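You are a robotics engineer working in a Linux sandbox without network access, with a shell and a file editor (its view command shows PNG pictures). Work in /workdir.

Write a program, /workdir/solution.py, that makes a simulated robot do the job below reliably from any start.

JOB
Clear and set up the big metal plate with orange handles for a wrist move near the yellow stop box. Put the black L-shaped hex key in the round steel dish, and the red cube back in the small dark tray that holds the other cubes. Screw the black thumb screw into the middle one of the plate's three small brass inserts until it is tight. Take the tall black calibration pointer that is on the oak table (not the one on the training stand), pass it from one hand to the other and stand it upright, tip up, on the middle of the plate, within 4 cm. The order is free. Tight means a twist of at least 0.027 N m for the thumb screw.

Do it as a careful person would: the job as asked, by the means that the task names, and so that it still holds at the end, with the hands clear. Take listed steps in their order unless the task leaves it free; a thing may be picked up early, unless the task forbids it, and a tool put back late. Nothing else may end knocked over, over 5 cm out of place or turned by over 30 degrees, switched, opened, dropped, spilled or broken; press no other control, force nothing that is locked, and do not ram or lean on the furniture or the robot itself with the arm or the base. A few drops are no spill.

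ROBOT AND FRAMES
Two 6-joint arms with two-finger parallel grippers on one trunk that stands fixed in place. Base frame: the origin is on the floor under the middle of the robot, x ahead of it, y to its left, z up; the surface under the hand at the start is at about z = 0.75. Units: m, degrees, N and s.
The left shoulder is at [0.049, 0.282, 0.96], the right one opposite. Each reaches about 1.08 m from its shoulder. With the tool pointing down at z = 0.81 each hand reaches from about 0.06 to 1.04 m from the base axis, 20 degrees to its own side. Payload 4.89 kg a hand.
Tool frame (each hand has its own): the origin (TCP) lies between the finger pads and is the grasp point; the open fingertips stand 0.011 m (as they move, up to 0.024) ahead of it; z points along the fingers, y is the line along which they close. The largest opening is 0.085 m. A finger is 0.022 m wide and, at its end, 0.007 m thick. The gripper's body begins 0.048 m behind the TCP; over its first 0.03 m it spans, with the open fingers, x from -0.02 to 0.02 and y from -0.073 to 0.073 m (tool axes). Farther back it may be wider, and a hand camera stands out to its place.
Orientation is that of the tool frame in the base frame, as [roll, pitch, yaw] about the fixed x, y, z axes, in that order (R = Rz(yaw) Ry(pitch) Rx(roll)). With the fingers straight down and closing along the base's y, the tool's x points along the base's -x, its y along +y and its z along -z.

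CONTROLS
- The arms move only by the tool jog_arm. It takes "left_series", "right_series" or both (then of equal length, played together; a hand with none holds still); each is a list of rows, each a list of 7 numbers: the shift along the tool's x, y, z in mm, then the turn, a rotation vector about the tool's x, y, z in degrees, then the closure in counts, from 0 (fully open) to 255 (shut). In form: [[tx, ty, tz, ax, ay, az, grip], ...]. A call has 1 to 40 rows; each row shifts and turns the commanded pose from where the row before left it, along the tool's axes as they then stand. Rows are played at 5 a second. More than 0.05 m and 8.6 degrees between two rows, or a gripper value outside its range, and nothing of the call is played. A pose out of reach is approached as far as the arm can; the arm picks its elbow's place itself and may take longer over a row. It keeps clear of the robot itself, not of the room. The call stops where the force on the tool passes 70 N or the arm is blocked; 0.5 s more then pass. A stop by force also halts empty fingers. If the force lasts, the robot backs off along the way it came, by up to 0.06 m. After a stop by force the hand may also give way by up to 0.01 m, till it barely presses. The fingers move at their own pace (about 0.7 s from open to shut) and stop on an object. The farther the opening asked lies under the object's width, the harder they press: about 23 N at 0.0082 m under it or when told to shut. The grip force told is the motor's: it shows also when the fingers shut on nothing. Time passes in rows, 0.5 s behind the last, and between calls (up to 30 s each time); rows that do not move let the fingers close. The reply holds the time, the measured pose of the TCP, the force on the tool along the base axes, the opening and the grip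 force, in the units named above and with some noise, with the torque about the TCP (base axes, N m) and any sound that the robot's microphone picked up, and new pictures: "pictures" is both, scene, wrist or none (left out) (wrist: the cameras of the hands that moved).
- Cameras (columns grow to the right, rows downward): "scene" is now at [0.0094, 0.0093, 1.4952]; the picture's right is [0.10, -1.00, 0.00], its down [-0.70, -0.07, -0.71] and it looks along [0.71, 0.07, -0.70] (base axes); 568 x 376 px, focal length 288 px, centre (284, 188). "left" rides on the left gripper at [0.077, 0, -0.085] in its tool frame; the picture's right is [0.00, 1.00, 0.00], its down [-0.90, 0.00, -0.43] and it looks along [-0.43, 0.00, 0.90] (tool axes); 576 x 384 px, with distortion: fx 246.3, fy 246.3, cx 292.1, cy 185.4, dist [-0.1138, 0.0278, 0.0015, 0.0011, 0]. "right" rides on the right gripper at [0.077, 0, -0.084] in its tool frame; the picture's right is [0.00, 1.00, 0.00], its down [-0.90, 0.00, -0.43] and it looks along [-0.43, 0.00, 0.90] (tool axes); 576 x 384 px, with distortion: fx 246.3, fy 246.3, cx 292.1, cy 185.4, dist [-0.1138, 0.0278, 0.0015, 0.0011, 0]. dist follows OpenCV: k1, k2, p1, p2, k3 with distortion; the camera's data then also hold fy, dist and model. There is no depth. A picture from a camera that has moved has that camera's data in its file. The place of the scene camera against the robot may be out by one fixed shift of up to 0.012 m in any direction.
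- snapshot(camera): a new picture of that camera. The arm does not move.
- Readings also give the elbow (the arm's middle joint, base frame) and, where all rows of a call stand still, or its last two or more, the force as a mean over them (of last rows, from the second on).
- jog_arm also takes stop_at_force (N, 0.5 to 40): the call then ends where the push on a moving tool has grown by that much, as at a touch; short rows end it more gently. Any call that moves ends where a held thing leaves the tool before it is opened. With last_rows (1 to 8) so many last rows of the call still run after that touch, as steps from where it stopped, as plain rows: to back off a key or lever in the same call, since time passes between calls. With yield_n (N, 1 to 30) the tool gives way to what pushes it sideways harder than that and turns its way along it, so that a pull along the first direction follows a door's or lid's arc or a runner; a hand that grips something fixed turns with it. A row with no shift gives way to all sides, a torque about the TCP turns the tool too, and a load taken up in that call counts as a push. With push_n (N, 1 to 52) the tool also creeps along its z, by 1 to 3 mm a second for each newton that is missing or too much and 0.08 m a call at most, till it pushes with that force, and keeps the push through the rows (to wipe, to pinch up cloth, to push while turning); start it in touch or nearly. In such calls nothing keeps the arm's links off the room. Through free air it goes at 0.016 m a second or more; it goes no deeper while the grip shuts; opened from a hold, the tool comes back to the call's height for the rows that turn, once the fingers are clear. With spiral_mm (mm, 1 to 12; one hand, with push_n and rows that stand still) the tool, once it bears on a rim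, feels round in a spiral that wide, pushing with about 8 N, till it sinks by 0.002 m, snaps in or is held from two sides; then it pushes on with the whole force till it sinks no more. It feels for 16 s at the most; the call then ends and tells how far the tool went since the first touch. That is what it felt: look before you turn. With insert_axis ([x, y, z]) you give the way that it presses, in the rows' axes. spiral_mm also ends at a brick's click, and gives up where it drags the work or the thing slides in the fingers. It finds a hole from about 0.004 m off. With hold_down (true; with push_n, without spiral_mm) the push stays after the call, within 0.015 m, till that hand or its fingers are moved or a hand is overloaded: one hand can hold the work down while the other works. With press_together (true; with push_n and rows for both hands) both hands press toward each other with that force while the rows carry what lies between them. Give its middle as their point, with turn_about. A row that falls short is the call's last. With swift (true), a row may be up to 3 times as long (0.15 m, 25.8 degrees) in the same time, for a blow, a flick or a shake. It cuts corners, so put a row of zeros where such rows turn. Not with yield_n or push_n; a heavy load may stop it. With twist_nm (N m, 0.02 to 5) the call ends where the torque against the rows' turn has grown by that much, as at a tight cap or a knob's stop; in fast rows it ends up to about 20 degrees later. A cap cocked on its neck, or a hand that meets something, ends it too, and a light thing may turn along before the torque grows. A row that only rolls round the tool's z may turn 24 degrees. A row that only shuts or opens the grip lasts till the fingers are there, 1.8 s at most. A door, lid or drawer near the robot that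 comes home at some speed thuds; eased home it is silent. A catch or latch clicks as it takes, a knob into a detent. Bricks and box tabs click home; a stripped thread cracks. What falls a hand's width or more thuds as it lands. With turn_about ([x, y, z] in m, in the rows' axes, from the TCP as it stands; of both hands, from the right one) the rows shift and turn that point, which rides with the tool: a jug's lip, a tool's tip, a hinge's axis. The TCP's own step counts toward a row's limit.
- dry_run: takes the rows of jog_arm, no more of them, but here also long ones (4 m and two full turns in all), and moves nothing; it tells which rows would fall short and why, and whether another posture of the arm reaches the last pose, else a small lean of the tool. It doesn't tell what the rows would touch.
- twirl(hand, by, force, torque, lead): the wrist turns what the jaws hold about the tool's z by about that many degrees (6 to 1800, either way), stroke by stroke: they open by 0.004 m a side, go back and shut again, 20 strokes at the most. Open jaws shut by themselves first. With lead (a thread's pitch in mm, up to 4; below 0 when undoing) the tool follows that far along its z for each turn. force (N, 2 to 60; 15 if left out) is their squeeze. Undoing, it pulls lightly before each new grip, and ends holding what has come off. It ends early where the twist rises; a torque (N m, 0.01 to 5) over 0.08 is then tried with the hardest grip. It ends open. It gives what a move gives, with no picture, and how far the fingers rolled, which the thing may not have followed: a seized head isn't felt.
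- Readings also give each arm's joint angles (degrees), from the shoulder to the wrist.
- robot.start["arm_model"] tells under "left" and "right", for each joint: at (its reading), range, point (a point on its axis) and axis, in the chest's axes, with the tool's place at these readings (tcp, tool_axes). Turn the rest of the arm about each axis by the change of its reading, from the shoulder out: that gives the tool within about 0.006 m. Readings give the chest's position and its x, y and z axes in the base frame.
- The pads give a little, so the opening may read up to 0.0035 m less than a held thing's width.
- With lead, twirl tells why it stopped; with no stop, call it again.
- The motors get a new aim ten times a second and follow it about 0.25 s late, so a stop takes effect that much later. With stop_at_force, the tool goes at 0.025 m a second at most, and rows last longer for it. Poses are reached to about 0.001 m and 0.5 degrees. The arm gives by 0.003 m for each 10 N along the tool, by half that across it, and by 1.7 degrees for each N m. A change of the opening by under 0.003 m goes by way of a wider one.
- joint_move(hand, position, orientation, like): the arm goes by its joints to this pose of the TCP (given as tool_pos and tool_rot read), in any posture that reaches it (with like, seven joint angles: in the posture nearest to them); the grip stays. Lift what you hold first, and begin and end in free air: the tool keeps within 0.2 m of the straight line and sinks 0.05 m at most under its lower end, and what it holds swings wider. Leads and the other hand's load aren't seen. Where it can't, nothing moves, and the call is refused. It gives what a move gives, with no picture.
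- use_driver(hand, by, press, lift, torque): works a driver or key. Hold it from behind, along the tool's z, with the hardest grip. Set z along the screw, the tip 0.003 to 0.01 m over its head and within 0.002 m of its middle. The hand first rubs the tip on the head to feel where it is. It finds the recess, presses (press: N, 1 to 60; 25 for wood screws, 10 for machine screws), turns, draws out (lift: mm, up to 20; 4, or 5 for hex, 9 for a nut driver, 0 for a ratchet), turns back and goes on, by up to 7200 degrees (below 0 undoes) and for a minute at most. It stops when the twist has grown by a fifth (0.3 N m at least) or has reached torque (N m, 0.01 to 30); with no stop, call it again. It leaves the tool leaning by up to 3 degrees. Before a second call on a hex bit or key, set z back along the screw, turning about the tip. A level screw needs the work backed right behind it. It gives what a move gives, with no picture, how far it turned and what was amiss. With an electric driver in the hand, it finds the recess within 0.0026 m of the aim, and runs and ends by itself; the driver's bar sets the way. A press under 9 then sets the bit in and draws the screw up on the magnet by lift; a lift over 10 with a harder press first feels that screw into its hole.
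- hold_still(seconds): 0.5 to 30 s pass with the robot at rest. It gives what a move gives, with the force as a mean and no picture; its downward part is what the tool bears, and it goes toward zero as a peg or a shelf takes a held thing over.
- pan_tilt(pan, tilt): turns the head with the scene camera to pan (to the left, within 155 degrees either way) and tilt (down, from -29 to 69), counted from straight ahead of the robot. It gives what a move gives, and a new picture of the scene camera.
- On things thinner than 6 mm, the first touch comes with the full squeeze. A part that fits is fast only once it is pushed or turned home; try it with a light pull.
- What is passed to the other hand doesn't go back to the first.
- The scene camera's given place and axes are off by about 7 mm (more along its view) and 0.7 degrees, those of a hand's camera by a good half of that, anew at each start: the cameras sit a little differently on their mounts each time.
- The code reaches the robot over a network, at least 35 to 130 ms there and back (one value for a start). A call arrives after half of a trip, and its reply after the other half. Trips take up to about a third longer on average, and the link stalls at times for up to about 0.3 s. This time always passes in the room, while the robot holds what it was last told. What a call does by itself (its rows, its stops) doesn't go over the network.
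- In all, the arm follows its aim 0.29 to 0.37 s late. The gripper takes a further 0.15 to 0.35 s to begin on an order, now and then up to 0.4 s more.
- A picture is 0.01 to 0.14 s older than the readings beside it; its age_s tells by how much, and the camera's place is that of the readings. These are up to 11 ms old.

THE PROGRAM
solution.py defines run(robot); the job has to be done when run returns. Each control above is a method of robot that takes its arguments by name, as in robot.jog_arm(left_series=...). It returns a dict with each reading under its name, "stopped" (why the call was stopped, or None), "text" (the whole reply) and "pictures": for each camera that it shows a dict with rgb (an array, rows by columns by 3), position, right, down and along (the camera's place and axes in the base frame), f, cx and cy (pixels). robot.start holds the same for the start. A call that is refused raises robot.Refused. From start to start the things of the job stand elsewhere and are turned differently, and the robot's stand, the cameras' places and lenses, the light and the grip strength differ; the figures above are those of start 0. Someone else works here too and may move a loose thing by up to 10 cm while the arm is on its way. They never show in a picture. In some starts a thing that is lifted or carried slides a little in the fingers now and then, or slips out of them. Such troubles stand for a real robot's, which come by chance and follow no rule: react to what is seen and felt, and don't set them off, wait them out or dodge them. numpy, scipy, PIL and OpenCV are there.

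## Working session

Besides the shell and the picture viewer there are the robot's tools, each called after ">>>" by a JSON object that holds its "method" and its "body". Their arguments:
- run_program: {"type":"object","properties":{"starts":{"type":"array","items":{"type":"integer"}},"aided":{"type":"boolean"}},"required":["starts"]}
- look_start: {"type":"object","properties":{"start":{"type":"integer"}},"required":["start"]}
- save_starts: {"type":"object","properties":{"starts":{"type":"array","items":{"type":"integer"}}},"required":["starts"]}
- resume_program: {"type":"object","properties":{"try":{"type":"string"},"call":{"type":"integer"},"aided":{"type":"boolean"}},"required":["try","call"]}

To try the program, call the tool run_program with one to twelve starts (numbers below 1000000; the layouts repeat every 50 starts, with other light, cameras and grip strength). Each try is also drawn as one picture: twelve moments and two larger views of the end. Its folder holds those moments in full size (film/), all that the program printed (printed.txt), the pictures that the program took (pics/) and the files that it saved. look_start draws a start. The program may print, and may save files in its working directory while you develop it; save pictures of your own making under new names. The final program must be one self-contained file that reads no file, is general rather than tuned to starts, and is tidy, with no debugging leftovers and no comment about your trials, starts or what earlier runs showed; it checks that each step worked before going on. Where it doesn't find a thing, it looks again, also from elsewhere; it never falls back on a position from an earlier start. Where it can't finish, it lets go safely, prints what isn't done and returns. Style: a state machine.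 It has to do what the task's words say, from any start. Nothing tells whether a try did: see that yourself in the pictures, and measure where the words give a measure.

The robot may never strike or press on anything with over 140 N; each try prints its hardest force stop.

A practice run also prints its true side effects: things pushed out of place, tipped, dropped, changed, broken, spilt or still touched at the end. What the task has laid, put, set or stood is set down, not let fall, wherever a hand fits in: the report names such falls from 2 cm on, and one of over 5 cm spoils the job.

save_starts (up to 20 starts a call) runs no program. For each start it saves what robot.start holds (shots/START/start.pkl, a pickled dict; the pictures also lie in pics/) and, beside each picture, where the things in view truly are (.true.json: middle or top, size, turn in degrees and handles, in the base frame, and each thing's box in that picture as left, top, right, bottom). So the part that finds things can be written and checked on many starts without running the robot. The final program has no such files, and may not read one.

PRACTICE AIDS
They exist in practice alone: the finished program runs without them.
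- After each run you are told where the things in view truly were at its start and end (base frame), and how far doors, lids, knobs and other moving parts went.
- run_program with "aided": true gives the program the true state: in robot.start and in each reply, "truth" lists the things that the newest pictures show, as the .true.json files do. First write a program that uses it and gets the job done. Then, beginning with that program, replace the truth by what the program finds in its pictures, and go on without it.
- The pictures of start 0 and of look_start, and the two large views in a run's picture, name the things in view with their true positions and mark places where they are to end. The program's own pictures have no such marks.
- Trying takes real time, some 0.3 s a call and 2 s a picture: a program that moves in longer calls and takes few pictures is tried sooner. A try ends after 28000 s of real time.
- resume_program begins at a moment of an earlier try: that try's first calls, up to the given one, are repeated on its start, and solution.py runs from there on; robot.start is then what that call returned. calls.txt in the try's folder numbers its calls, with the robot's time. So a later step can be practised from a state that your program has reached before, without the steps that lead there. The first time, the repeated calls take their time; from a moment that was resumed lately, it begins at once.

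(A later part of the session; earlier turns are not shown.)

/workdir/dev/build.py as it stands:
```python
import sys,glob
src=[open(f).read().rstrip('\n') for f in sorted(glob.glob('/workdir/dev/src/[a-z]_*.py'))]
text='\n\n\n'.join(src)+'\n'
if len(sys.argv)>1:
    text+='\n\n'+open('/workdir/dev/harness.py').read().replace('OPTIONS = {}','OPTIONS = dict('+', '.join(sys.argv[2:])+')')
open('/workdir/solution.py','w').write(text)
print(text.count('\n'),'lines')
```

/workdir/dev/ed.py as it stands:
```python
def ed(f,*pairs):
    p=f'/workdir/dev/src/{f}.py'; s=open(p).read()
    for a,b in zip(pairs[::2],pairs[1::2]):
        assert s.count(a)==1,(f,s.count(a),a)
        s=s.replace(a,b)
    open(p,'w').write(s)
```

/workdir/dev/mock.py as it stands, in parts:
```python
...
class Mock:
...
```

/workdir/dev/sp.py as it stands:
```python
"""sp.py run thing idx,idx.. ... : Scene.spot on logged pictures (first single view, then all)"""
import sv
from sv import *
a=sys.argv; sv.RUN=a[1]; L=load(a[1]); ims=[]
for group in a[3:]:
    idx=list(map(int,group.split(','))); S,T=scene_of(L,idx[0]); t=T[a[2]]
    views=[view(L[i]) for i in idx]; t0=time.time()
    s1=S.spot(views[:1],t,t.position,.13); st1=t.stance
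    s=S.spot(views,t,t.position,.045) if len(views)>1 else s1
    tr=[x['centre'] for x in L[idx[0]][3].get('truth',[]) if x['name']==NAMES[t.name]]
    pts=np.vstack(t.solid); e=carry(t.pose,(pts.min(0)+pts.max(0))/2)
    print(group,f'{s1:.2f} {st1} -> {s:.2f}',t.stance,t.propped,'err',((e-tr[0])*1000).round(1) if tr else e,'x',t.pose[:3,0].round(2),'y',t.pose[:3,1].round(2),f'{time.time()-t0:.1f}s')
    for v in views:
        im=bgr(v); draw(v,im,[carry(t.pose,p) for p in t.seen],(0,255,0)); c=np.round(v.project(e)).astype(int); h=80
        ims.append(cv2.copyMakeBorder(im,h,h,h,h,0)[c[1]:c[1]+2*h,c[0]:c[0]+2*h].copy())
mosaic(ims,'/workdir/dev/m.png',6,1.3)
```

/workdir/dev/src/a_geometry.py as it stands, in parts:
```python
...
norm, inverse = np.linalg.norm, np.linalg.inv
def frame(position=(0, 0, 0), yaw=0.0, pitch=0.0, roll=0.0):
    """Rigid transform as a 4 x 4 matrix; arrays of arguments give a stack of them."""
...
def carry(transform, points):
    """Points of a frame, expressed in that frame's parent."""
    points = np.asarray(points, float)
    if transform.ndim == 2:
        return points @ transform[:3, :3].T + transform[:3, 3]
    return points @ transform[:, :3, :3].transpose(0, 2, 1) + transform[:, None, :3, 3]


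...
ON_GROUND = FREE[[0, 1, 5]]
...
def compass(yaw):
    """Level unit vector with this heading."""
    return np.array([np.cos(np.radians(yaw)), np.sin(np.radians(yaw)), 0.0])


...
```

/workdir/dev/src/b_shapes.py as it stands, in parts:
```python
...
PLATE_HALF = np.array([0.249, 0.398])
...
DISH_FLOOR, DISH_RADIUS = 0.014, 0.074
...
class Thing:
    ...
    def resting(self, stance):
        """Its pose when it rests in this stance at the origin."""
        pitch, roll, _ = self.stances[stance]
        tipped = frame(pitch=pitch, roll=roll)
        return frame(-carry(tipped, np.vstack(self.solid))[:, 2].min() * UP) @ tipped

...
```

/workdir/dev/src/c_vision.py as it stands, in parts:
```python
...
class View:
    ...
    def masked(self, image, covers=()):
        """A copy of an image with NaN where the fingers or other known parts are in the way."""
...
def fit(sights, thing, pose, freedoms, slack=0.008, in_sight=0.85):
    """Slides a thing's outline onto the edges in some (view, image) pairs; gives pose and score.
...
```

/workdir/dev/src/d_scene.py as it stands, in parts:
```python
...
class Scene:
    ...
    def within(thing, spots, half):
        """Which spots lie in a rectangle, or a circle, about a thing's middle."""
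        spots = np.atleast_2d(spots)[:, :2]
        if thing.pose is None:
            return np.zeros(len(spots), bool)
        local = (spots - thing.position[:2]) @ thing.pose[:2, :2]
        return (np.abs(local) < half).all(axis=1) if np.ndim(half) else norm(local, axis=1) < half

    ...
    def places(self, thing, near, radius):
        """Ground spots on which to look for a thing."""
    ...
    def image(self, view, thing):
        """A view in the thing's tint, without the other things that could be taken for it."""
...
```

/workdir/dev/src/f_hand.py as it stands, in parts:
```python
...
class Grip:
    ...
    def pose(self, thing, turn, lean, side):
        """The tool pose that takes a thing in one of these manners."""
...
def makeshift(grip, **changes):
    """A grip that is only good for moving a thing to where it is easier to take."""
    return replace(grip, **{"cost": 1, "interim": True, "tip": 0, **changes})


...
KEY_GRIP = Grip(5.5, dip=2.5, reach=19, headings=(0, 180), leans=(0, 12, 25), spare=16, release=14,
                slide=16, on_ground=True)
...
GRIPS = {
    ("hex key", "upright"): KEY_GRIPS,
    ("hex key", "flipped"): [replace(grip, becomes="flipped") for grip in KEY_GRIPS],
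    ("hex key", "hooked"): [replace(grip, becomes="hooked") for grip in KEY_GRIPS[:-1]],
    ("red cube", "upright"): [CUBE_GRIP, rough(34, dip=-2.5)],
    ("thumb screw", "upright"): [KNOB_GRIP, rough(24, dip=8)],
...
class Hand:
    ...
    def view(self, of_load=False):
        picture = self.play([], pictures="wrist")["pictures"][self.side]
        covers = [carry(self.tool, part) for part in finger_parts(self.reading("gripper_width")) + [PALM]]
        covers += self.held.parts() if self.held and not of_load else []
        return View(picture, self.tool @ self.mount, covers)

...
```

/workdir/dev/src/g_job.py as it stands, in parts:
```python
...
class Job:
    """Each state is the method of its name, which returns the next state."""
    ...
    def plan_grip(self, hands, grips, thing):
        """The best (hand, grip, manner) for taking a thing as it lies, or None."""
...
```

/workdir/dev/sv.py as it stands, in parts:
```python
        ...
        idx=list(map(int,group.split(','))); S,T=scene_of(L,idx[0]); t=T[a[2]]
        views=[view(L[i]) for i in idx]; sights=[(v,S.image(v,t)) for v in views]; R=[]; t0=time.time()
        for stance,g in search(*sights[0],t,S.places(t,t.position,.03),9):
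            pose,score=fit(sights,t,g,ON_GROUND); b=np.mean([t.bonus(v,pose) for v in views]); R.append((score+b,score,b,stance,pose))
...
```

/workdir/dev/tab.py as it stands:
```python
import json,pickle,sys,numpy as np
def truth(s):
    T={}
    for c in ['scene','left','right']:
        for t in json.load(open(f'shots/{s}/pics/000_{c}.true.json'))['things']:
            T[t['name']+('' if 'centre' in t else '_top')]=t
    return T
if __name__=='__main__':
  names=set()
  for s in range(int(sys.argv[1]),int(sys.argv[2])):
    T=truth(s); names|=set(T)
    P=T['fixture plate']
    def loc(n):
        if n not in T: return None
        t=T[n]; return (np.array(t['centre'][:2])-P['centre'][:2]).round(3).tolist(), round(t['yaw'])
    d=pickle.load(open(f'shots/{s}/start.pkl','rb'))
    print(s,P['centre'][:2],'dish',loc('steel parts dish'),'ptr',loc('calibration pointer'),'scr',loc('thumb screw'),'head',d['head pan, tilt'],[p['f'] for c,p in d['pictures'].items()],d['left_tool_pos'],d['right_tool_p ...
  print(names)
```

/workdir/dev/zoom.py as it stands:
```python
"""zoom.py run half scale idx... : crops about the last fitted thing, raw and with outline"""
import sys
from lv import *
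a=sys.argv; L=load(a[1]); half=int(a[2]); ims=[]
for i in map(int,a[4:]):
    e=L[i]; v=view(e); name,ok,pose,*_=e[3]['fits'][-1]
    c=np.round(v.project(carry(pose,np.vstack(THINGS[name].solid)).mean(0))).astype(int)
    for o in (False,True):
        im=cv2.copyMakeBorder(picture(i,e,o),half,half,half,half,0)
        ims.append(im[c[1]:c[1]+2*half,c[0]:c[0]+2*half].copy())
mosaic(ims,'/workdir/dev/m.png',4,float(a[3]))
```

```bash
cd /workdir/dev; python3 zoom.py 017_start53 90 1.5 30 34 41 42; cp m.png m1.png; python3 zoom.py 017_start57 90 1.5 37 39 40 52; cp m.png m2.png; python3 -c "
import cv2,numpy as np
cv2.imwrite('m.png',np.vstack([cv2.imread('m1.png'),cv2.imread('m2.png')]))"; cd ..; grep -A3 "^ *446.2" runs/017_start58/log.txt | sed 's/  */ /g' | cut -c1-200 | head -8; grep "^ *44[4-6]" runs/017_start58/calls.txt | head -3; tail -22 runs/017_start58/calls.txt | cut -c1-200 | head -12
```

```text
 446.2 jog_arm l 4 [ 0.2662 -0.2436 0.9596 -205.2 -0. ] w 0.0846 F [0.2, -0.3, 0.7] 
 446.2 SETBACK find the left hand fell short: out of reach
 446.2 STATE RECOVER hex key
 446.2 STATE FIND hex key
 447.8 jog_arm l 4 [ 0.2776 -0.2379 0.9604 -204.1007 0.2 ] w 0.0846 F [-0.6, 0.4, 0.3] 
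 448.6 jog_arm l 1 [ 0.2775 -0.2379 0.9604 -204.1007 0.2 ] w 0.0846 F [-0.9, -0.1, 0.7] pic#71 
 448.6 spot dish OK 0.99 at [ 0.3191 -0.2566 0.7497] yaw -0 upright err [ 0.1 -0.6 -21.3] pic#71 cpu 0.0
221 422.7 s jog_arm
222 424.7 s jog_arm
223 426.4 s jog_arm
224 427.7 s jog_arm
225 429.2 s jog_arm
226 431.3 s jog_arm
227 432.2 s jog_arm
228 434.0 s jog_arm
229 434.9 s jog_arm
230 436.4 s jog_arm
231 437.3 s jog_arm
232 439.2 s jog_arm
```

View /workdir/dev/m.png

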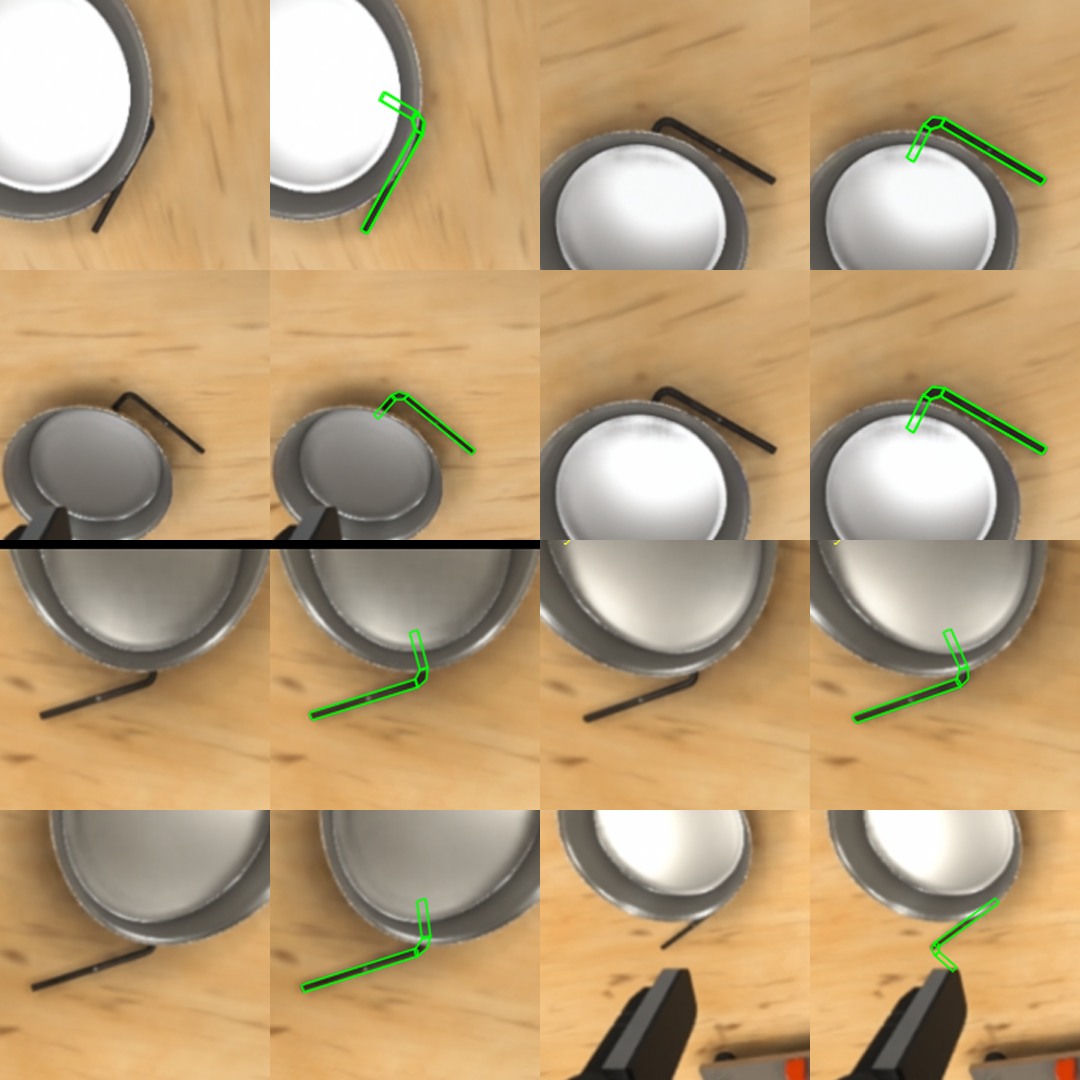

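```bash
cd /workdir/dev; python3 - <<'EOF'
from ed import ed
ed('d_scene','''    def image(self, view, thing):
        """A view in the thing's tint, without the other things that could be taken for it."""
''','''    def sights(self, views, thing, pose=None):
        """The views, each with its image in the thing's tint.

        Left out is what could be taken for the thing, and the dish if it may overhang this pose.
        """
''','''        return view.masked(view.tints[thing.tint], covers)
''','''        if pose is not None and self.dish.pose is not None:
            if carry(pose, np.vstack(thing.solid))[:, 2].max() < self.table + DISH_FLOOR:
                covers.append(carry(self.dish.pose, self.dish.seen[0]))
        return [(view, view.masked(view.tints[thing.tint], covers)) for view in views]
''','''        sights = [(view, self.image(view, thing)) for view in views]
        spots, fits = self.places(thing, near, radius), []
''','''        sights, spots, fits = self.sights(views, thing), self.places(thing, near, radius), []
''','''fit(sights, thing, guess, ON_GROUND)''','''fit(self.sights(views, thing, guess), thing, guess, ON_GROUND)''',
'''fit([(view, self.image(view, thing))], thing, thing.pose, ON_GROUND, 0.004, 0.4)''','''fit(self.sights([view], thing, thing.pose), thing, thing.pose, ON_GROUND, 0.004, 0.4)''')
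ed('f_hand','''             makeshift(KEY_GRIP, point=(-50, 0, 0)), makeshift(KEY_GRIP, point=(16, 0, 0)),
''','''             makeshift(KEY_GRIP, point=(16, 0, 0)),
             makeshift(KEY_GRIP, point=(-51, 0, 0), reach=11, leans=(0, 20, 35, 50), spare=10),
''')
EOF
grep -n "\.image(" *.py src/*.py | cut -c1-80
python3 sp.py 017_start53 "hex key" 30,31,32 34,35,36 38,39,40 42,43,44;  python3 sp.py 017_start57 "hex key" 38,39,40 42,43,44 49,50,51; cat cover.py | cut -c1-220
```

```text
dbg.py:3:    image=S.image(v,th); G=search(v,image,th,S.places(th,np.array(near)
sv.py:16:        views=[view(L[i]) for i in idx]; sights=[(v,S.image(v,t)) for v
30,31,32 0.42 upright -> 0.39 upright False err [42.  -2.5 14.1] x [-0.72  0.69  0.  ] y [-0.69 -0.72  0.  ] 3.1s
34,35,36 0.70 upright -> 0.62 upright False err [-0.4 -0.6  0.1] x [-0.71 -0.7   0.  ] y [ 0.7  -0.71  0.  ] 3.9s
38,39,40 0.62 upright -> 0.59 upright False err [-0.5 -0.3  0.1] x [-0.71 -0.7   0.  ] y [ 0.7  -0.71  0.  ] 4.8s
42,43,44 0.70 upright -> 0.61 upright False err [-0.3 -0.4  0.1] x [-0.71 -0.7   0.  ] y [ 0.7  -0.71  0.  ] 4.6s
38,39,40 0.73 upright -> 0.72 upright False err [-0.2  0.1  0.6] x [-0.48  0.88  0.  ] y [-0.88 -0.48  0.  ] 3.3s
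42,43,44 0.82 upright -> 0.81 upright False err [-0.4 -0.1  0.6] x [-0.48  0.88  0.  ] y [-0.88 -0.48  0.  ] 3.3s
49,50,51 0.81 upright -> 0.80 upright False err [-0.5 -0.1  0.6] x [-0.48  0.88  0.  ] y [-0.88 -0.48  0.  ] 2.7s
"""share of random resting poses in the work area that some grip can take"""
from mock import *
M=Mock(int(sys.argv[1]),0,0,0); J=Job(M); S=J.scene; rng=np.random.default_rng(1)
for a,b in zip(S.things,M.W.things): a.pose=b.pose
name,stance,where=sys.argv[2:5]; t=[t for t in S.things if t.name==name][0]; J.thing=t; t.stance=stance
for o in (S.key,S.cube):
    if o is not t: o.pose=None
R=collections.Counter(); bad=[]
while sum(R.values())<int(sys.argv[5]):
    p=carry(S.plate.pose,[rng.uniform(-.2,.08),rng.uniform(-.12,.12),0] if where=='plate' else [rng.uniform(-.3,-.249),rng.uniform(-.2,.1),0]); p=S.ground(p)[0]
    t.pose=frame(p,rng.uniform(0,360))@t.resting(stance); pts=np.vstack(t.parts()); posts=S.posts([t])
    if gaps(pts,posts[posts[:,-1]>p[2]+.002]).min()<0.0002 or np.ptp(S.ground(pts)[:,2])>0: continue
    hands=J.hands if name!='pointer' else [J.hands[rng.integers(2)]]
    plan=J.plan_grip(hands,GRIPS[name,stance],t); R[plan and plan[1].cost]+=1
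    if not plan: bad.append((hands[0].side[0],(p-S.plate.position)[:2].round(3).tolist(),round(heading(t.pose[:,1])-90)))
print(name,stance,where,S.plate.position,dict(R),bad[:12])
```

```bash
cd /workdir/dev; python3 - <<'EOF'
from ed import ed
ed('c_vision','slack=0.008, in_sight=0.85','slack=0.008, in_sight=0.75')
EOF
sed -i 's/sights=\[(v,S.image(v,t)) for v in views\]/sights=S.sights(views,t)/; s/search(\*sights\[0\],t,/search(*sights[0],t,t.stances,/' sv.py
python3 sp.py 017_start53 "hex key" 34,35,36 38,39,40 42,43,44
cat > cover2.py <<'EOF'
"""keys lying on the table round the dish"""
from mock import *
M=Mock(int(sys.argv[1]),0,0,0); J=Job(M); S=J.scene; rng=np.random.default_rng(1)
for a,b in zip(S.things,M.W.things): a.pose=b.pose
t=J.thing=S.key; R=collections.Counter(); bad=[]
while sum(R.values())<60:
    p=S.dish.position+rng.uniform(.076,.11)*compass(rng.uniform(0,360)); t.pose=frame(p,rng.uniform(0,360))@t.resting('upright'); pts=carry(t.pose,np.array([[x,0,0] for x in range(-56,37,6)]+[[36,33,0]])/1000)
    r=norm((pts-S.dish.position)[:,:2],axis=1)
    if r.min()<.05 or r.min()>.085 or S.within(S.plate,pts,PLATE_HALF).any(): continue
    plan=J.plan_grip(J.hands,GRIPS[t.name,'upright'],t); R[plan and (plan[1].point[0],plan[2][1])]+=1
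    if not plan: bad.append((int(1000*r[0]),int(1000*r[:-1].min()),int(1000*r[-2])))
print(dict(R),bad)
EOF
python3 cover2.py 3; python3 cover2.py 7
```

```text
34,35,36 0.80 upright -> 0.67 upright False err [-0.4 -0.6  0.1] x [-0.71 -0.7   0.  ] y [ 0.7  -0.71  0.  ] 3.8s
38,39,40 0.70 upright -> 0.64 upright False err [-0.5 -0.3  0.1] x [-0.71 -0.7   0.  ] y [ 0.7  -0.71  0.  ] 3.1s
42,43,44 0.79 upright -> 0.66 upright False err [-0.3 -0.4  0.1] x [-0.71 -0.7   0.  ] y [ 0.7  -0.71  0.  ] 3.3s
{(0, 25): 1, (0, 12): 8, (36, 12): 8, (-35, 0): 22, None: 5, (-35, 12): 5, (-51, 20): 2, (36, 0): 4, (-35, 25): 2, (-51, 0): 1, (-51, 35): 1, (36, 25): 1} [(112, 90, 93), (84, 75, 92), (73, 71, 104), (93, 76, 84), (65, 64, 98)]
{(0, 12): 5, (16, 12): 1, (36, 12): 9, (-35, 0): 8, (-51, 20): 1, (-35, 25): 12, None: 6, (-51, 35): 5, (-35, 12): 7, (36, 0): 2, (36, 25): 3, (0, 25): 1} [(84, 75, 92), (73, 71, 104), (93, 76, 84), (65, 64, 98), (98, 79, 86), (109, 87, 91)]
```

```bash
cd /workdir/dev; python3 build.py dev "drop=['pointer','thumb screw']" "only=['pointer','thumb screw']" notwirl=1 times=2
```

```text
1794 lines
```

>>> {"method": "run_program", "body": {"starts": [60,61,62,63,64,65], "aided": true}}

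```text
start 60: the program ran to its end; ended at 622 s after 293 calls; force stops 0; side effects: none; picture: runs/018_start60/film.png
truly, at the start (base frame, m): hex key middle [0.87, -0.08, 0.784], turned -90.0 degrees; parts dish top [0.355, -0.243, 0.764], turned 105.0 degrees; red practice cube middle [0.85, 0.09, 0.797], turned -90.0 degrees; cube tray top [0.562, 0.285, 0.752], turned -90.0 degrees; calibration pointer middle [0.352, 0.105, 0.818], turned 13.0 degrees; fixture plate middle [0.907, 0.09, 0.785], turned -90.0 degrees; yellow box stop release knob middle [0.735, 0.297, 0.874], turned to -0.0 degrees (shut 0.0, open 40.0); yellow stop box middle [0.735, 0.304, 0.823], turned -90.0 degrees; yellow practice cube middle [0.581, 0.323, 0.768], turned -91.0 degrees; black practice cube middle [0.581, 0.285, 0.768], turned -89.0 degrees; blue practice cube middle [0.543, 0.285, 0.768], turned -90.0 degrees; green practice cube middle [0.543, 0.247, 0.768], turned -88.0 degrees; cube tray middle [0.562, 0.285, 0.758], turned -90.0 degrees; thumb screw middle [0.45, 0.12, 0.764], turned -90.0 degrees; steel parts dish middle [0.355, -0.243, 0.771], turned 105.0 degrees
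truly, at the end (base frame, m): hex key middle [0.87, -0.08, 0.784], turned -90.0 degrees; parts dish top [0.355, -0.243, 0.764], turned 105.0 degrees; red practice cube middle [0.85, 0.09, 0.797], turned -90.0 degrees; cube tray top [0.562, 0.285, 0.752], turned -90.0 degrees; middle threaded brass insert middle [0.729, 0.027, 0.778], turned -90.0 degrees; calibration pointer middle [0.908, 0.09, 0.85], turned -180.0 degrees; fixture plate middle [0.907, 0.09, 0.785], turned -90.0 degrees; turntable power switch middle [0.352, -0.75, 0.823], turned to 0.0 degrees (shut 0.0, open 60.0); turntable mode switch middle [0.352, -0.805, 0.823], turned to 0.0 degrees (shut 0.0, open 60.0); steel parts dish middle [0.355, -0.243, 0.771], turned 105.0 degrees; yellow practice cube middle [0.581, 0.323, 0.768], turned -91.0 degrees; turntable speed switch middle [0.352, -0.86, 0.823], turned to 0.0 degrees (shut 0.0, open 60.0); blue practice cube middle [0.543, 0.285, 0.768], turned -90.0 degrees
truly, parts that move: yellow box stop release knob turns from 0 (shut) to 40 (open) degrees: -0 at the start, -0 to -0 on the way, -0 at the end; turntable power switch turns from 0 (shut) to 60 (open) degrees: 0 at the start, 0 to 0 on the way, 0 at the end; turntable mode switch turns from 0 (shut) to 60 (open) degrees: 0 at the start, 0 to 0 on the way, 0 at the end; yellow box stop button slides from 0 (shut) to 5 (open) mm: -0 at the start, -0 to -0 on the way, -0 at the end; turntable speed switch turns from 0 (shut) to 60 (open) degrees: 0 at the start, 0 to 0 on the way, 0 at the end
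HAND_OVER: the pointer slipped out of the left hand
SEAT: the thumb screw slipped out of the left hand
SEAT: the thumb screw slipped out of the right hand
All done.

start 61: the program ran to its end; ended at 686 s after 363 calls; force stops 0; side effects: none; picture: runs/018_start61/film.png
truly, at the start (base frame, m): hex key middle [0.82, -0.13, 0.784], turned -90.0 degrees; parts dish top [0.412, -0.461, 0.764], turned 109.0 degrees; red practice cube middle [0.8, 0.04, 0.797], turned -90.0 degrees; cube tray top [0.512, 0.235, 0.752], turned -90.0 degrees; middle threaded brass insert middle [0.679, -0.023, 0.778], turned -90.0 degrees; calibration pointer middle [0.468, -0.028, 0.818], turned -18.0 degrees; fixture plate middle [0.857, 0.04, 0.785], turned -90.0 degrees; yellow box stop release knob middle [0.685, 0.247, 0.874], turned to -0.0 degrees (shut 0.0, open 40.0); yellow stop box middle [0.685, 0.254, 0.823], turned -90.0 degrees; yellow practice cube middle [0.531, 0.273, 0.768], turned -91.0 degrees; black practice cube middle [0.531, 0.235, 0.768], turned -89.0 degrees; blue practice cube middle [0.493, 0.235, 0.768], turned -90.0 degrees; cube tray middle [0.512, 0.235, 0.758], turned -90.0 degrees; green practice cube middle [0.493, 0.197, 0.768], turned -88.0 degrees; thumb screw middle [0.4, 0.07, 0.764], turned -90.0 degrees
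truly, at the end (base frame, m): hex key middle [0.82, -0.13, 0.784], turned -90.0 degrees; parts dish top [0.412, -0.461, 0.764], turned 109.0 degrees; red practice cube middle [0.8, 0.04, 0.797], turned -90.0 degrees; cube tray top [0.512, 0.235, 0.752], turned -90.0 degrees; calibration pointer middle [0.857, 0.039, 0.85], turned -10.0 degrees; fixture plate middle [0.857, 0.04, 0.785], turned -90.0 degrees; steel parts dish middle [0.412, -0.461, 0.771], turned 109.0 degrees; turntable power switch middle [0.302, -0.8, 0.823], turned to 0.0 degrees (shut 0.0, open 60.0); yellow practice cube middle [0.531, 0.273, 0.768], turned -91.0 degrees; turntable mode switch middle [0.302, -0.855, 0.823], turned to 0.0 degrees (shut 0.0, open 60.0)
truly, parts that move: yellow box stop release knob turns from 0 (shut) to 40 (open) degrees: -0 at the start, -0 to -0 on the way, -0 at the end; turntable power switch turns from 0 (shut) to 60 (open) degrees: 0 at the start, 0 to 0 on the way, 0 at the end; turntable mode switch turns from 0 (shut) to 60 (open) degrees: 0 at the start, 0 to 0 on the way, 0 at the end; yellow box stop button slides from 0 (shut) to 5 (open) mm: -0 at the start, -0 to -0 on the way, -0 at the end; turntable disc turns from 0 (shut) to 360 (open) degrees: 0 at the start, 0 to 0 on the way, 0 at the end; mouse wheel turns from 0 (shut) to 360 (open) degrees: -0 at the start, -0 to -0 on the way, -0 at the end
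PLACE: the pointer slipped out of the left hand
PICK: the pointer is no longer where it was
PICK: the fingers met something on the way to the pointer
SEAT: the thumb screw slipped out of the left hand
SEAT: the thumb screw slipped out of the right hand
PLACE: the pointer slipped out of the left hand
All done.

start 62: the program ran to its end; ended at 704 s after 315 calls; force stops 0; side effects: pointer tipped; pointer on the floor; pointer was dropped, not set down; picture: runs/018_start62/film.png
truly, at the start (base frame, m): hex key middle [0.92, -0.13, 0.784], turned -90.0 degrees; parts dish top [0.48, -0.365, 0.764], turned 31.0 degrees; red practice cube middle [0.9, 0.04, 0.797], turned -90.0 degrees; cube tray top [0.612, 0.235, 0.752], turned -90.0 degrees; calibration pointer middle [0.445, 0.009, 0.818], turned -69.0 degrees; fixture plate middle [0.957, 0.04, 0.785], turned -90.0 degrees; yellow box stop release knob middle [0.785, 0.246, 0.874], turned to -0.0 degrees (shut 0.0, open 40.0); blue practice cube middle [0.593, 0.235, 0.768], turned -90.0 degrees; green practice cube middle [0.593, 0.197, 0.768], turned -88.0 degrees; black practice cube middle [0.631, 0.235, 0.768], turned -89.0 degrees; yellow practice cube middle [0.631, 0.273, 0.768], turned -91.0 degrees; cube tray middle [0.612, 0.235, 0.758], turned -90.0 degrees; yellow stop box middle [0.785, 0.254, 0.823], turned -90.0 degrees; thumb screw middle [0.5, 0.07, 0.764], turned -90.0 degrees; steel parts dish middle [0.48, -0.365, 0.771], turned 31.0 degrees
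truly, at the end (base frame, m): hex key middle [0.92, -0.13, 0.784], turned -90.0 degrees; parts dish top [0.48, -0.365, 0.764], turned 31.0 degrees; red practice cube middle [0.9, 0.04, 0.797], turned -90.0 degrees; cube tray top [0.612, 0.235, 0.752], turned -90.0 degrees; fixture plate middle [0.957, 0.04, 0.785], turned -90.0 degrees; steel parts dish middle [0.48, -0.365, 0.771], turned 31.0 degrees; turntable power switch middle [0.402, -0.8, 0.823], turned to 0.0 degrees (shut 0.0, open 60.0); turntable mode switch middle [0.402, -0.855, 0.823], turned to 0.0 degrees (shut 0.0, open 60.0)
truly, parts that move: yellow box stop release knob turns from 0 (shut) to 40 (open) degrees: -0 at the start, -0 to -0 on the way, -0 at the end; turntable power switch turns from 0 (shut) to 60 (open) degrees: 0 at the start, 0 to 0 on the way, 0 at the end; yellow box stop button slides from 0 (shut) to 5 (open) mm: -0 at the start, -0 to -0 on the way, -0 at the end; mouse wheel turns from 0 (shut) to 360 (open) degrees: -0 at the start, -0 to -0 on the way, -0 at the end; laptop enter key slides from 0 (shut) to 1 (open) mm: -0 at the start, -0 to -0 on the way, -0 at the end; laptop power key slides from 0 (shut) to 1 (open) mm: -0 at the start, -0 to -0 on the way, -0 at the end; turntable mode switch turns from 0 (shut) to 60 (open) degrees: 0 at the start, 0 to 0 on the way, 0 at the end
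HAND_OVER: the pointer slipped out of the left hand
FIND: the pointer is nowhere to be seen
SEAT: the thumb screw slipped out of the left hand
SEAT: the thumb screw slipped out of the left hand
FIND: the pointer is nowhere to be seen
FIND: the pointer is nowhere to be seen
Not done: pointer

start 63: the program ran to its end; ended at 520 s after 272 calls; force stops 0; side effects: none; picture: runs/018_start63/film.png
truly, at the start (base frame, m): hex key middle [0.87, -0.08, 0.784], turned -90.0 degrees; parts dish top [0.488, -0.272, 0.764], turned 148.0 degrees; red practice cube middle [0.85, 0.09, 0.797], turned -90.0 degrees; cube tray top [0.562, 0.285, 0.752], turned -90.0 degrees; calibration pointer middle [0.416, 0.05, 0.818], turned -23.0 degrees; fixture plate middle [0.907, 0.09, 0.785], turned -90.0 degrees; steel parts dish middle [0.488, -0.272, 0.771], turned 148.0 degrees; yellow box stop release knob middle [0.735, 0.297, 0.874], turned to -0.0 degrees (shut 0.0, open 40.0); green practice cube middle [0.543, 0.247, 0.768], turned -88.0 degrees; blue practice cube middle [0.543, 0.285, 0.768], turned -90.0 degrees; thumb screw middle [0.45, 0.12, 0.764], turned -90.0 degrees; black practice cube middle [0.581, 0.285, 0.768], turned -89.0 degrees; yellow practice cube middle [0.581, 0.323, 0.768], turned -91.0 degrees; cube tray middle [0.562, 0.285, 0.758], turned -90.0 degrees; yellow stop box middle [0.735, 0.304, 0.823], turned -90.0 degrees
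truly, at the end (base frame, m): hex key middle [0.87, -0.08, 0.784], turned -90.0 degrees; parts dish top [0.488, -0.272, 0.764], turned 148.0 degrees; red practice cube middle [0.85, 0.09, 0.797], turned -90.0 degrees; cube tray top [0.562, 0.285, 0.752], turned -90.0 degrees; middle threaded brass insert middle [0.729, 0.027, 0.778], turned -90.0 degrees; calibration pointer middle [0.908, 0.09, 0.85], turned 91.0 degrees; fixture plate middle [0.907, 0.09, 0.785], turned -90.0 degrees; turntable power switch middle [0.352, -0.75, 0.823], turned to 0.0 degrees (shut 0.0, open 60.0); turntable mode switch middle [0.352, -0.805, 0.823], turned to 0.0 degrees (shut 0.0, open 60.0); steel parts dish middle [0.488, -0.272, 0.771], turned 148.0 degrees; yellow practice cube middle [0.581, 0.323, 0.768], turned -91.0 degrees; blue practice cube middle [0.543, 0.285, 0.768], turned -90.0 degrees; turntable speed switch middle [0.352, -0.86, 0.823], turned to 0.0 degrees (shut 0.0, open 60.0)
truly, parts that move: yellow box stop release knob turns from 0 (shut) to 40 (open) degrees: -0 at the start, -0 to -0 on the way, -0 at the end; turntable power switch turns from 0 (shut) to 60 (open) degrees: 0 at the start, 0 to 0 on the way, 0 at the end; turntable mode switch turns from 0 (shut) to 60 (open) degrees: 0 at the start, 0 to 0 on the way, 0 at the end; turntable speed switch turns from 0 (shut) to 60 (open) degrees: 0 at the start, 0 to 0 on the way, 0 at the end; yellow box stop button slides from 0 (shut) to 5 (open) mm: -0 at the start, -0 to -0 on the way, -0 at the end
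PLACE: the pointer slipped out of the right hand
PLACE: the pointer slipped out of the right hand
SEAT: the thumb screw slipped out of the left hand
SEAT: the thumb screw slipped out of the left hand
All done.

start 64: the program ran to its end; ended at 675 s after 328 calls; force stops 0; side effects: none; picture: runs/018_start64/film.png
truly, at the start (base frame, m): hex key middle [0.87, -0.08, 0.784], turned -90.0 degrees; parts dish top [0.37, -0.184, 0.764], turned -38.0 degrees; red practice cube middle [0.85, 0.09, 0.797], turned -90.0 degrees; cube tray top [0.562, 0.285, 0.752], turned -90.0 degrees; middle threaded brass insert middle [0.729, 0.027, 0.778], turned -90.0 degrees; calibration pointer middle [0.372, 0.085, 0.818], turned 55.0 degrees; fixture plate middle [0.907, 0.09, 0.785], turned -90.0 degrees; yellow box stop release knob middle [0.735, 0.297, 0.874], turned to -0.0 degrees (shut 0.0, open 40.0); yellow stop box middle [0.735, 0.304, 0.823], turned -90.0 degrees; black practice cube middle [0.581, 0.285, 0.768], turned -89.0 degrees; yellow practice cube middle [0.581, 0.323, 0.768], turned -91.0 degrees; blue practice cube middle [0.543, 0.285, 0.768], turned -90.0 degrees; green practice cube middle [0.543, 0.247, 0.768], turned -88.0 degrees; cube tray middle [0.562, 0.285, 0.758], turned -90.0 degrees; steel parts dish middle [0.37, -0.184, 0.771], turned -38.0 degrees; thumb screw middle [0.45, 0.12, 0.764], turned -90.0 degrees
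truly, at the end (base frame, m): hex key middle [0.87, -0.08, 0.784], turned -90.0 degrees; parts dish top [0.37, -0.184, 0.764], turned -38.0 degrees; red practice cube middle [0.85, 0.09, 0.797], turned -90.0 degrees; cube tray top [0.562, 0.285, 0.752], turned -90.0 degrees; calibration pointer middle [0.904, 0.089, 0.85], turned -156.0 degrees; fixture plate middle [0.907, 0.09, 0.785], turned -90.0 degrees; turntable power switch middle [0.352, -0.75, 0.823], turned to 0.0 degrees (shut 0.0, open 60.0); turntable mode switch middle [0.352, -0.805, 0.823], turned to 0.0 degrees (shut 0.0, open 60.0); yellow practice cube middle [0.581, 0.323, 0.768], turned -91.0 degrees; turntable speed switch middle [0.352, -0.86, 0.823], turned to 0.0 degrees (shut 0.0, open 60.0); blue practice cube middle [0.543, 0.285, 0.768], turned -90.0 degrees
truly, parts that move: yellow box stop release knob turns from 0 (shut) to 40 (open) degrees: -0 at the start, -0 to -0 on the way, -0 at the end; turntable mode switch turns from 0 (shut) to 60 (open) degrees: 0 at the start, 0 to 0 on the way, 0 at the end; yellow box stop button slides from 0 (shut) to 5 (open) mm: -0 at the start, -0 to -0 on the way, -0 at the end; turntable disc turns from 0 (shut) to 360 (open) degrees: 0 at the start, 0 to 0 on the way, 0 at the end; turntable power switch turns from 0 (shut) to 60 (open) degrees: 0 at the start, 0 to 0 on the way, 0 at the end; turntable speed switch turns from 0 (shut) to 60 (open) degrees: 0 at the start, 0 to 0 on the way, 0 at the end; laptop enter key slides from 0 (shut) to 1 (open) mm: -0 at the start, -0 to -0 on the way, -0 at the end; mouse wheel turns from 0 (shut) to 360 (open) degrees: -0 at the start, -0 to -0 on the way, -0 at the end
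PLACE: the pointer slipped out of the right hand
SEAT: the thumb screw slipped out of the left hand
SEAT: the thumb screw slipped out of the left hand
All done.

start 65: the program ran to its end; ended at 568 s after 278 calls; force stops 0; side effects: none; picture: runs/018_start65/film.png
truly, at the start (base frame, m): hex key middle [0.87, -0.18, 0.784], turned -90.0 degrees; parts dish top [0.342, -0.33, 0.764], turned 152.0 degrees; red practice cube middle [0.85, -0.01, 0.797], turned -90.0 degrees; cube tray top [0.562, 0.185, 0.752], turned -90.0 degrees; middle threaded brass insert middle [0.729, -0.073, 0.778], turned -90.0 degrees; calibration pointer middle [0.351, -0.157, 0.818], turned 119.0 degrees; fixture plate middle [0.907, -0.01, 0.785], turned -90.0 degrees; yellow box stop release knob middle [0.735, 0.197, 0.874], turned to -0.0 degrees (shut 0.0, open 40.0); yellow stop box middle [0.735, 0.204, 0.823], turned -90.0 degrees; black practice cube middle [0.581, 0.185, 0.768], turned -89.0 degrees; yellow practice cube middle [0.581, 0.223, 0.768], turned -91.0 degrees; green practice cube middle [0.543, 0.147, 0.768], turned -88.0 degrees; blue practice cube middle [0.543, 0.185, 0.768], turned -90.0 degrees; cube tray middle [0.562, 0.185, 0.758], turned -90.0 degrees; thumb screw middle [0.45, 0.02, 0.764], turned -90.0 degrees; steel parts dish middle [0.342, -0.33, 0.771], turned 152.0 degrees
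truly, at the end (base frame, m): hex key middle [0.87, -0.18, 0.784], turned -90.0 degrees; parts dish top [0.342, -0.33, 0.764], turned 152.0 degrees; red practice cube middle [0.85, -0.01, 0.797], turned -90.0 degrees; cube tray top [0.562, 0.185, 0.752], turned -90.0 degrees; middle threaded brass insert middle [0.729, -0.073, 0.778], turned -90.0 degrees; calibration pointer middle [0.907, -0.01, 0.85], turned 0.0 degrees; fixture plate middle [0.907, -0.01, 0.785], turned -90.0 degrees; steel parts dish middle [0.342, -0.33, 0.771], turned 152.0 degrees; turntable power switch middle [0.352, -0.85, 0.823], turned to 0.0 degrees (shut 0.0, open 60.0)
truly, parts that move: yellow box stop release knob turns from 0 (shut) to 40 (open) degrees: -0 at the start, -0 to -0 on the way, -0 at the end; mouse wheel turns from 0 (shut) to 360 (open) degrees: -0 at the start, -0 to -0 on the way, -0 at the end; yellow box stop button slides from 0 (shut) to 5 (open) mm: -0 at the start, -0 to -0 on the way, -0 at the end; turntable power switch turns from 0 (shut) to 60 (open) degrees: 0 at the start, 0 to 0 on the way, 0 at the end
PLACE: the pointer slipped out of the left hand
PLACE: the pointer slipped out of the left hand
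SEAT: the thumb screw slipped out of the left hand
SEAT: the thumb screw slipped out of the right hand
All done.
```

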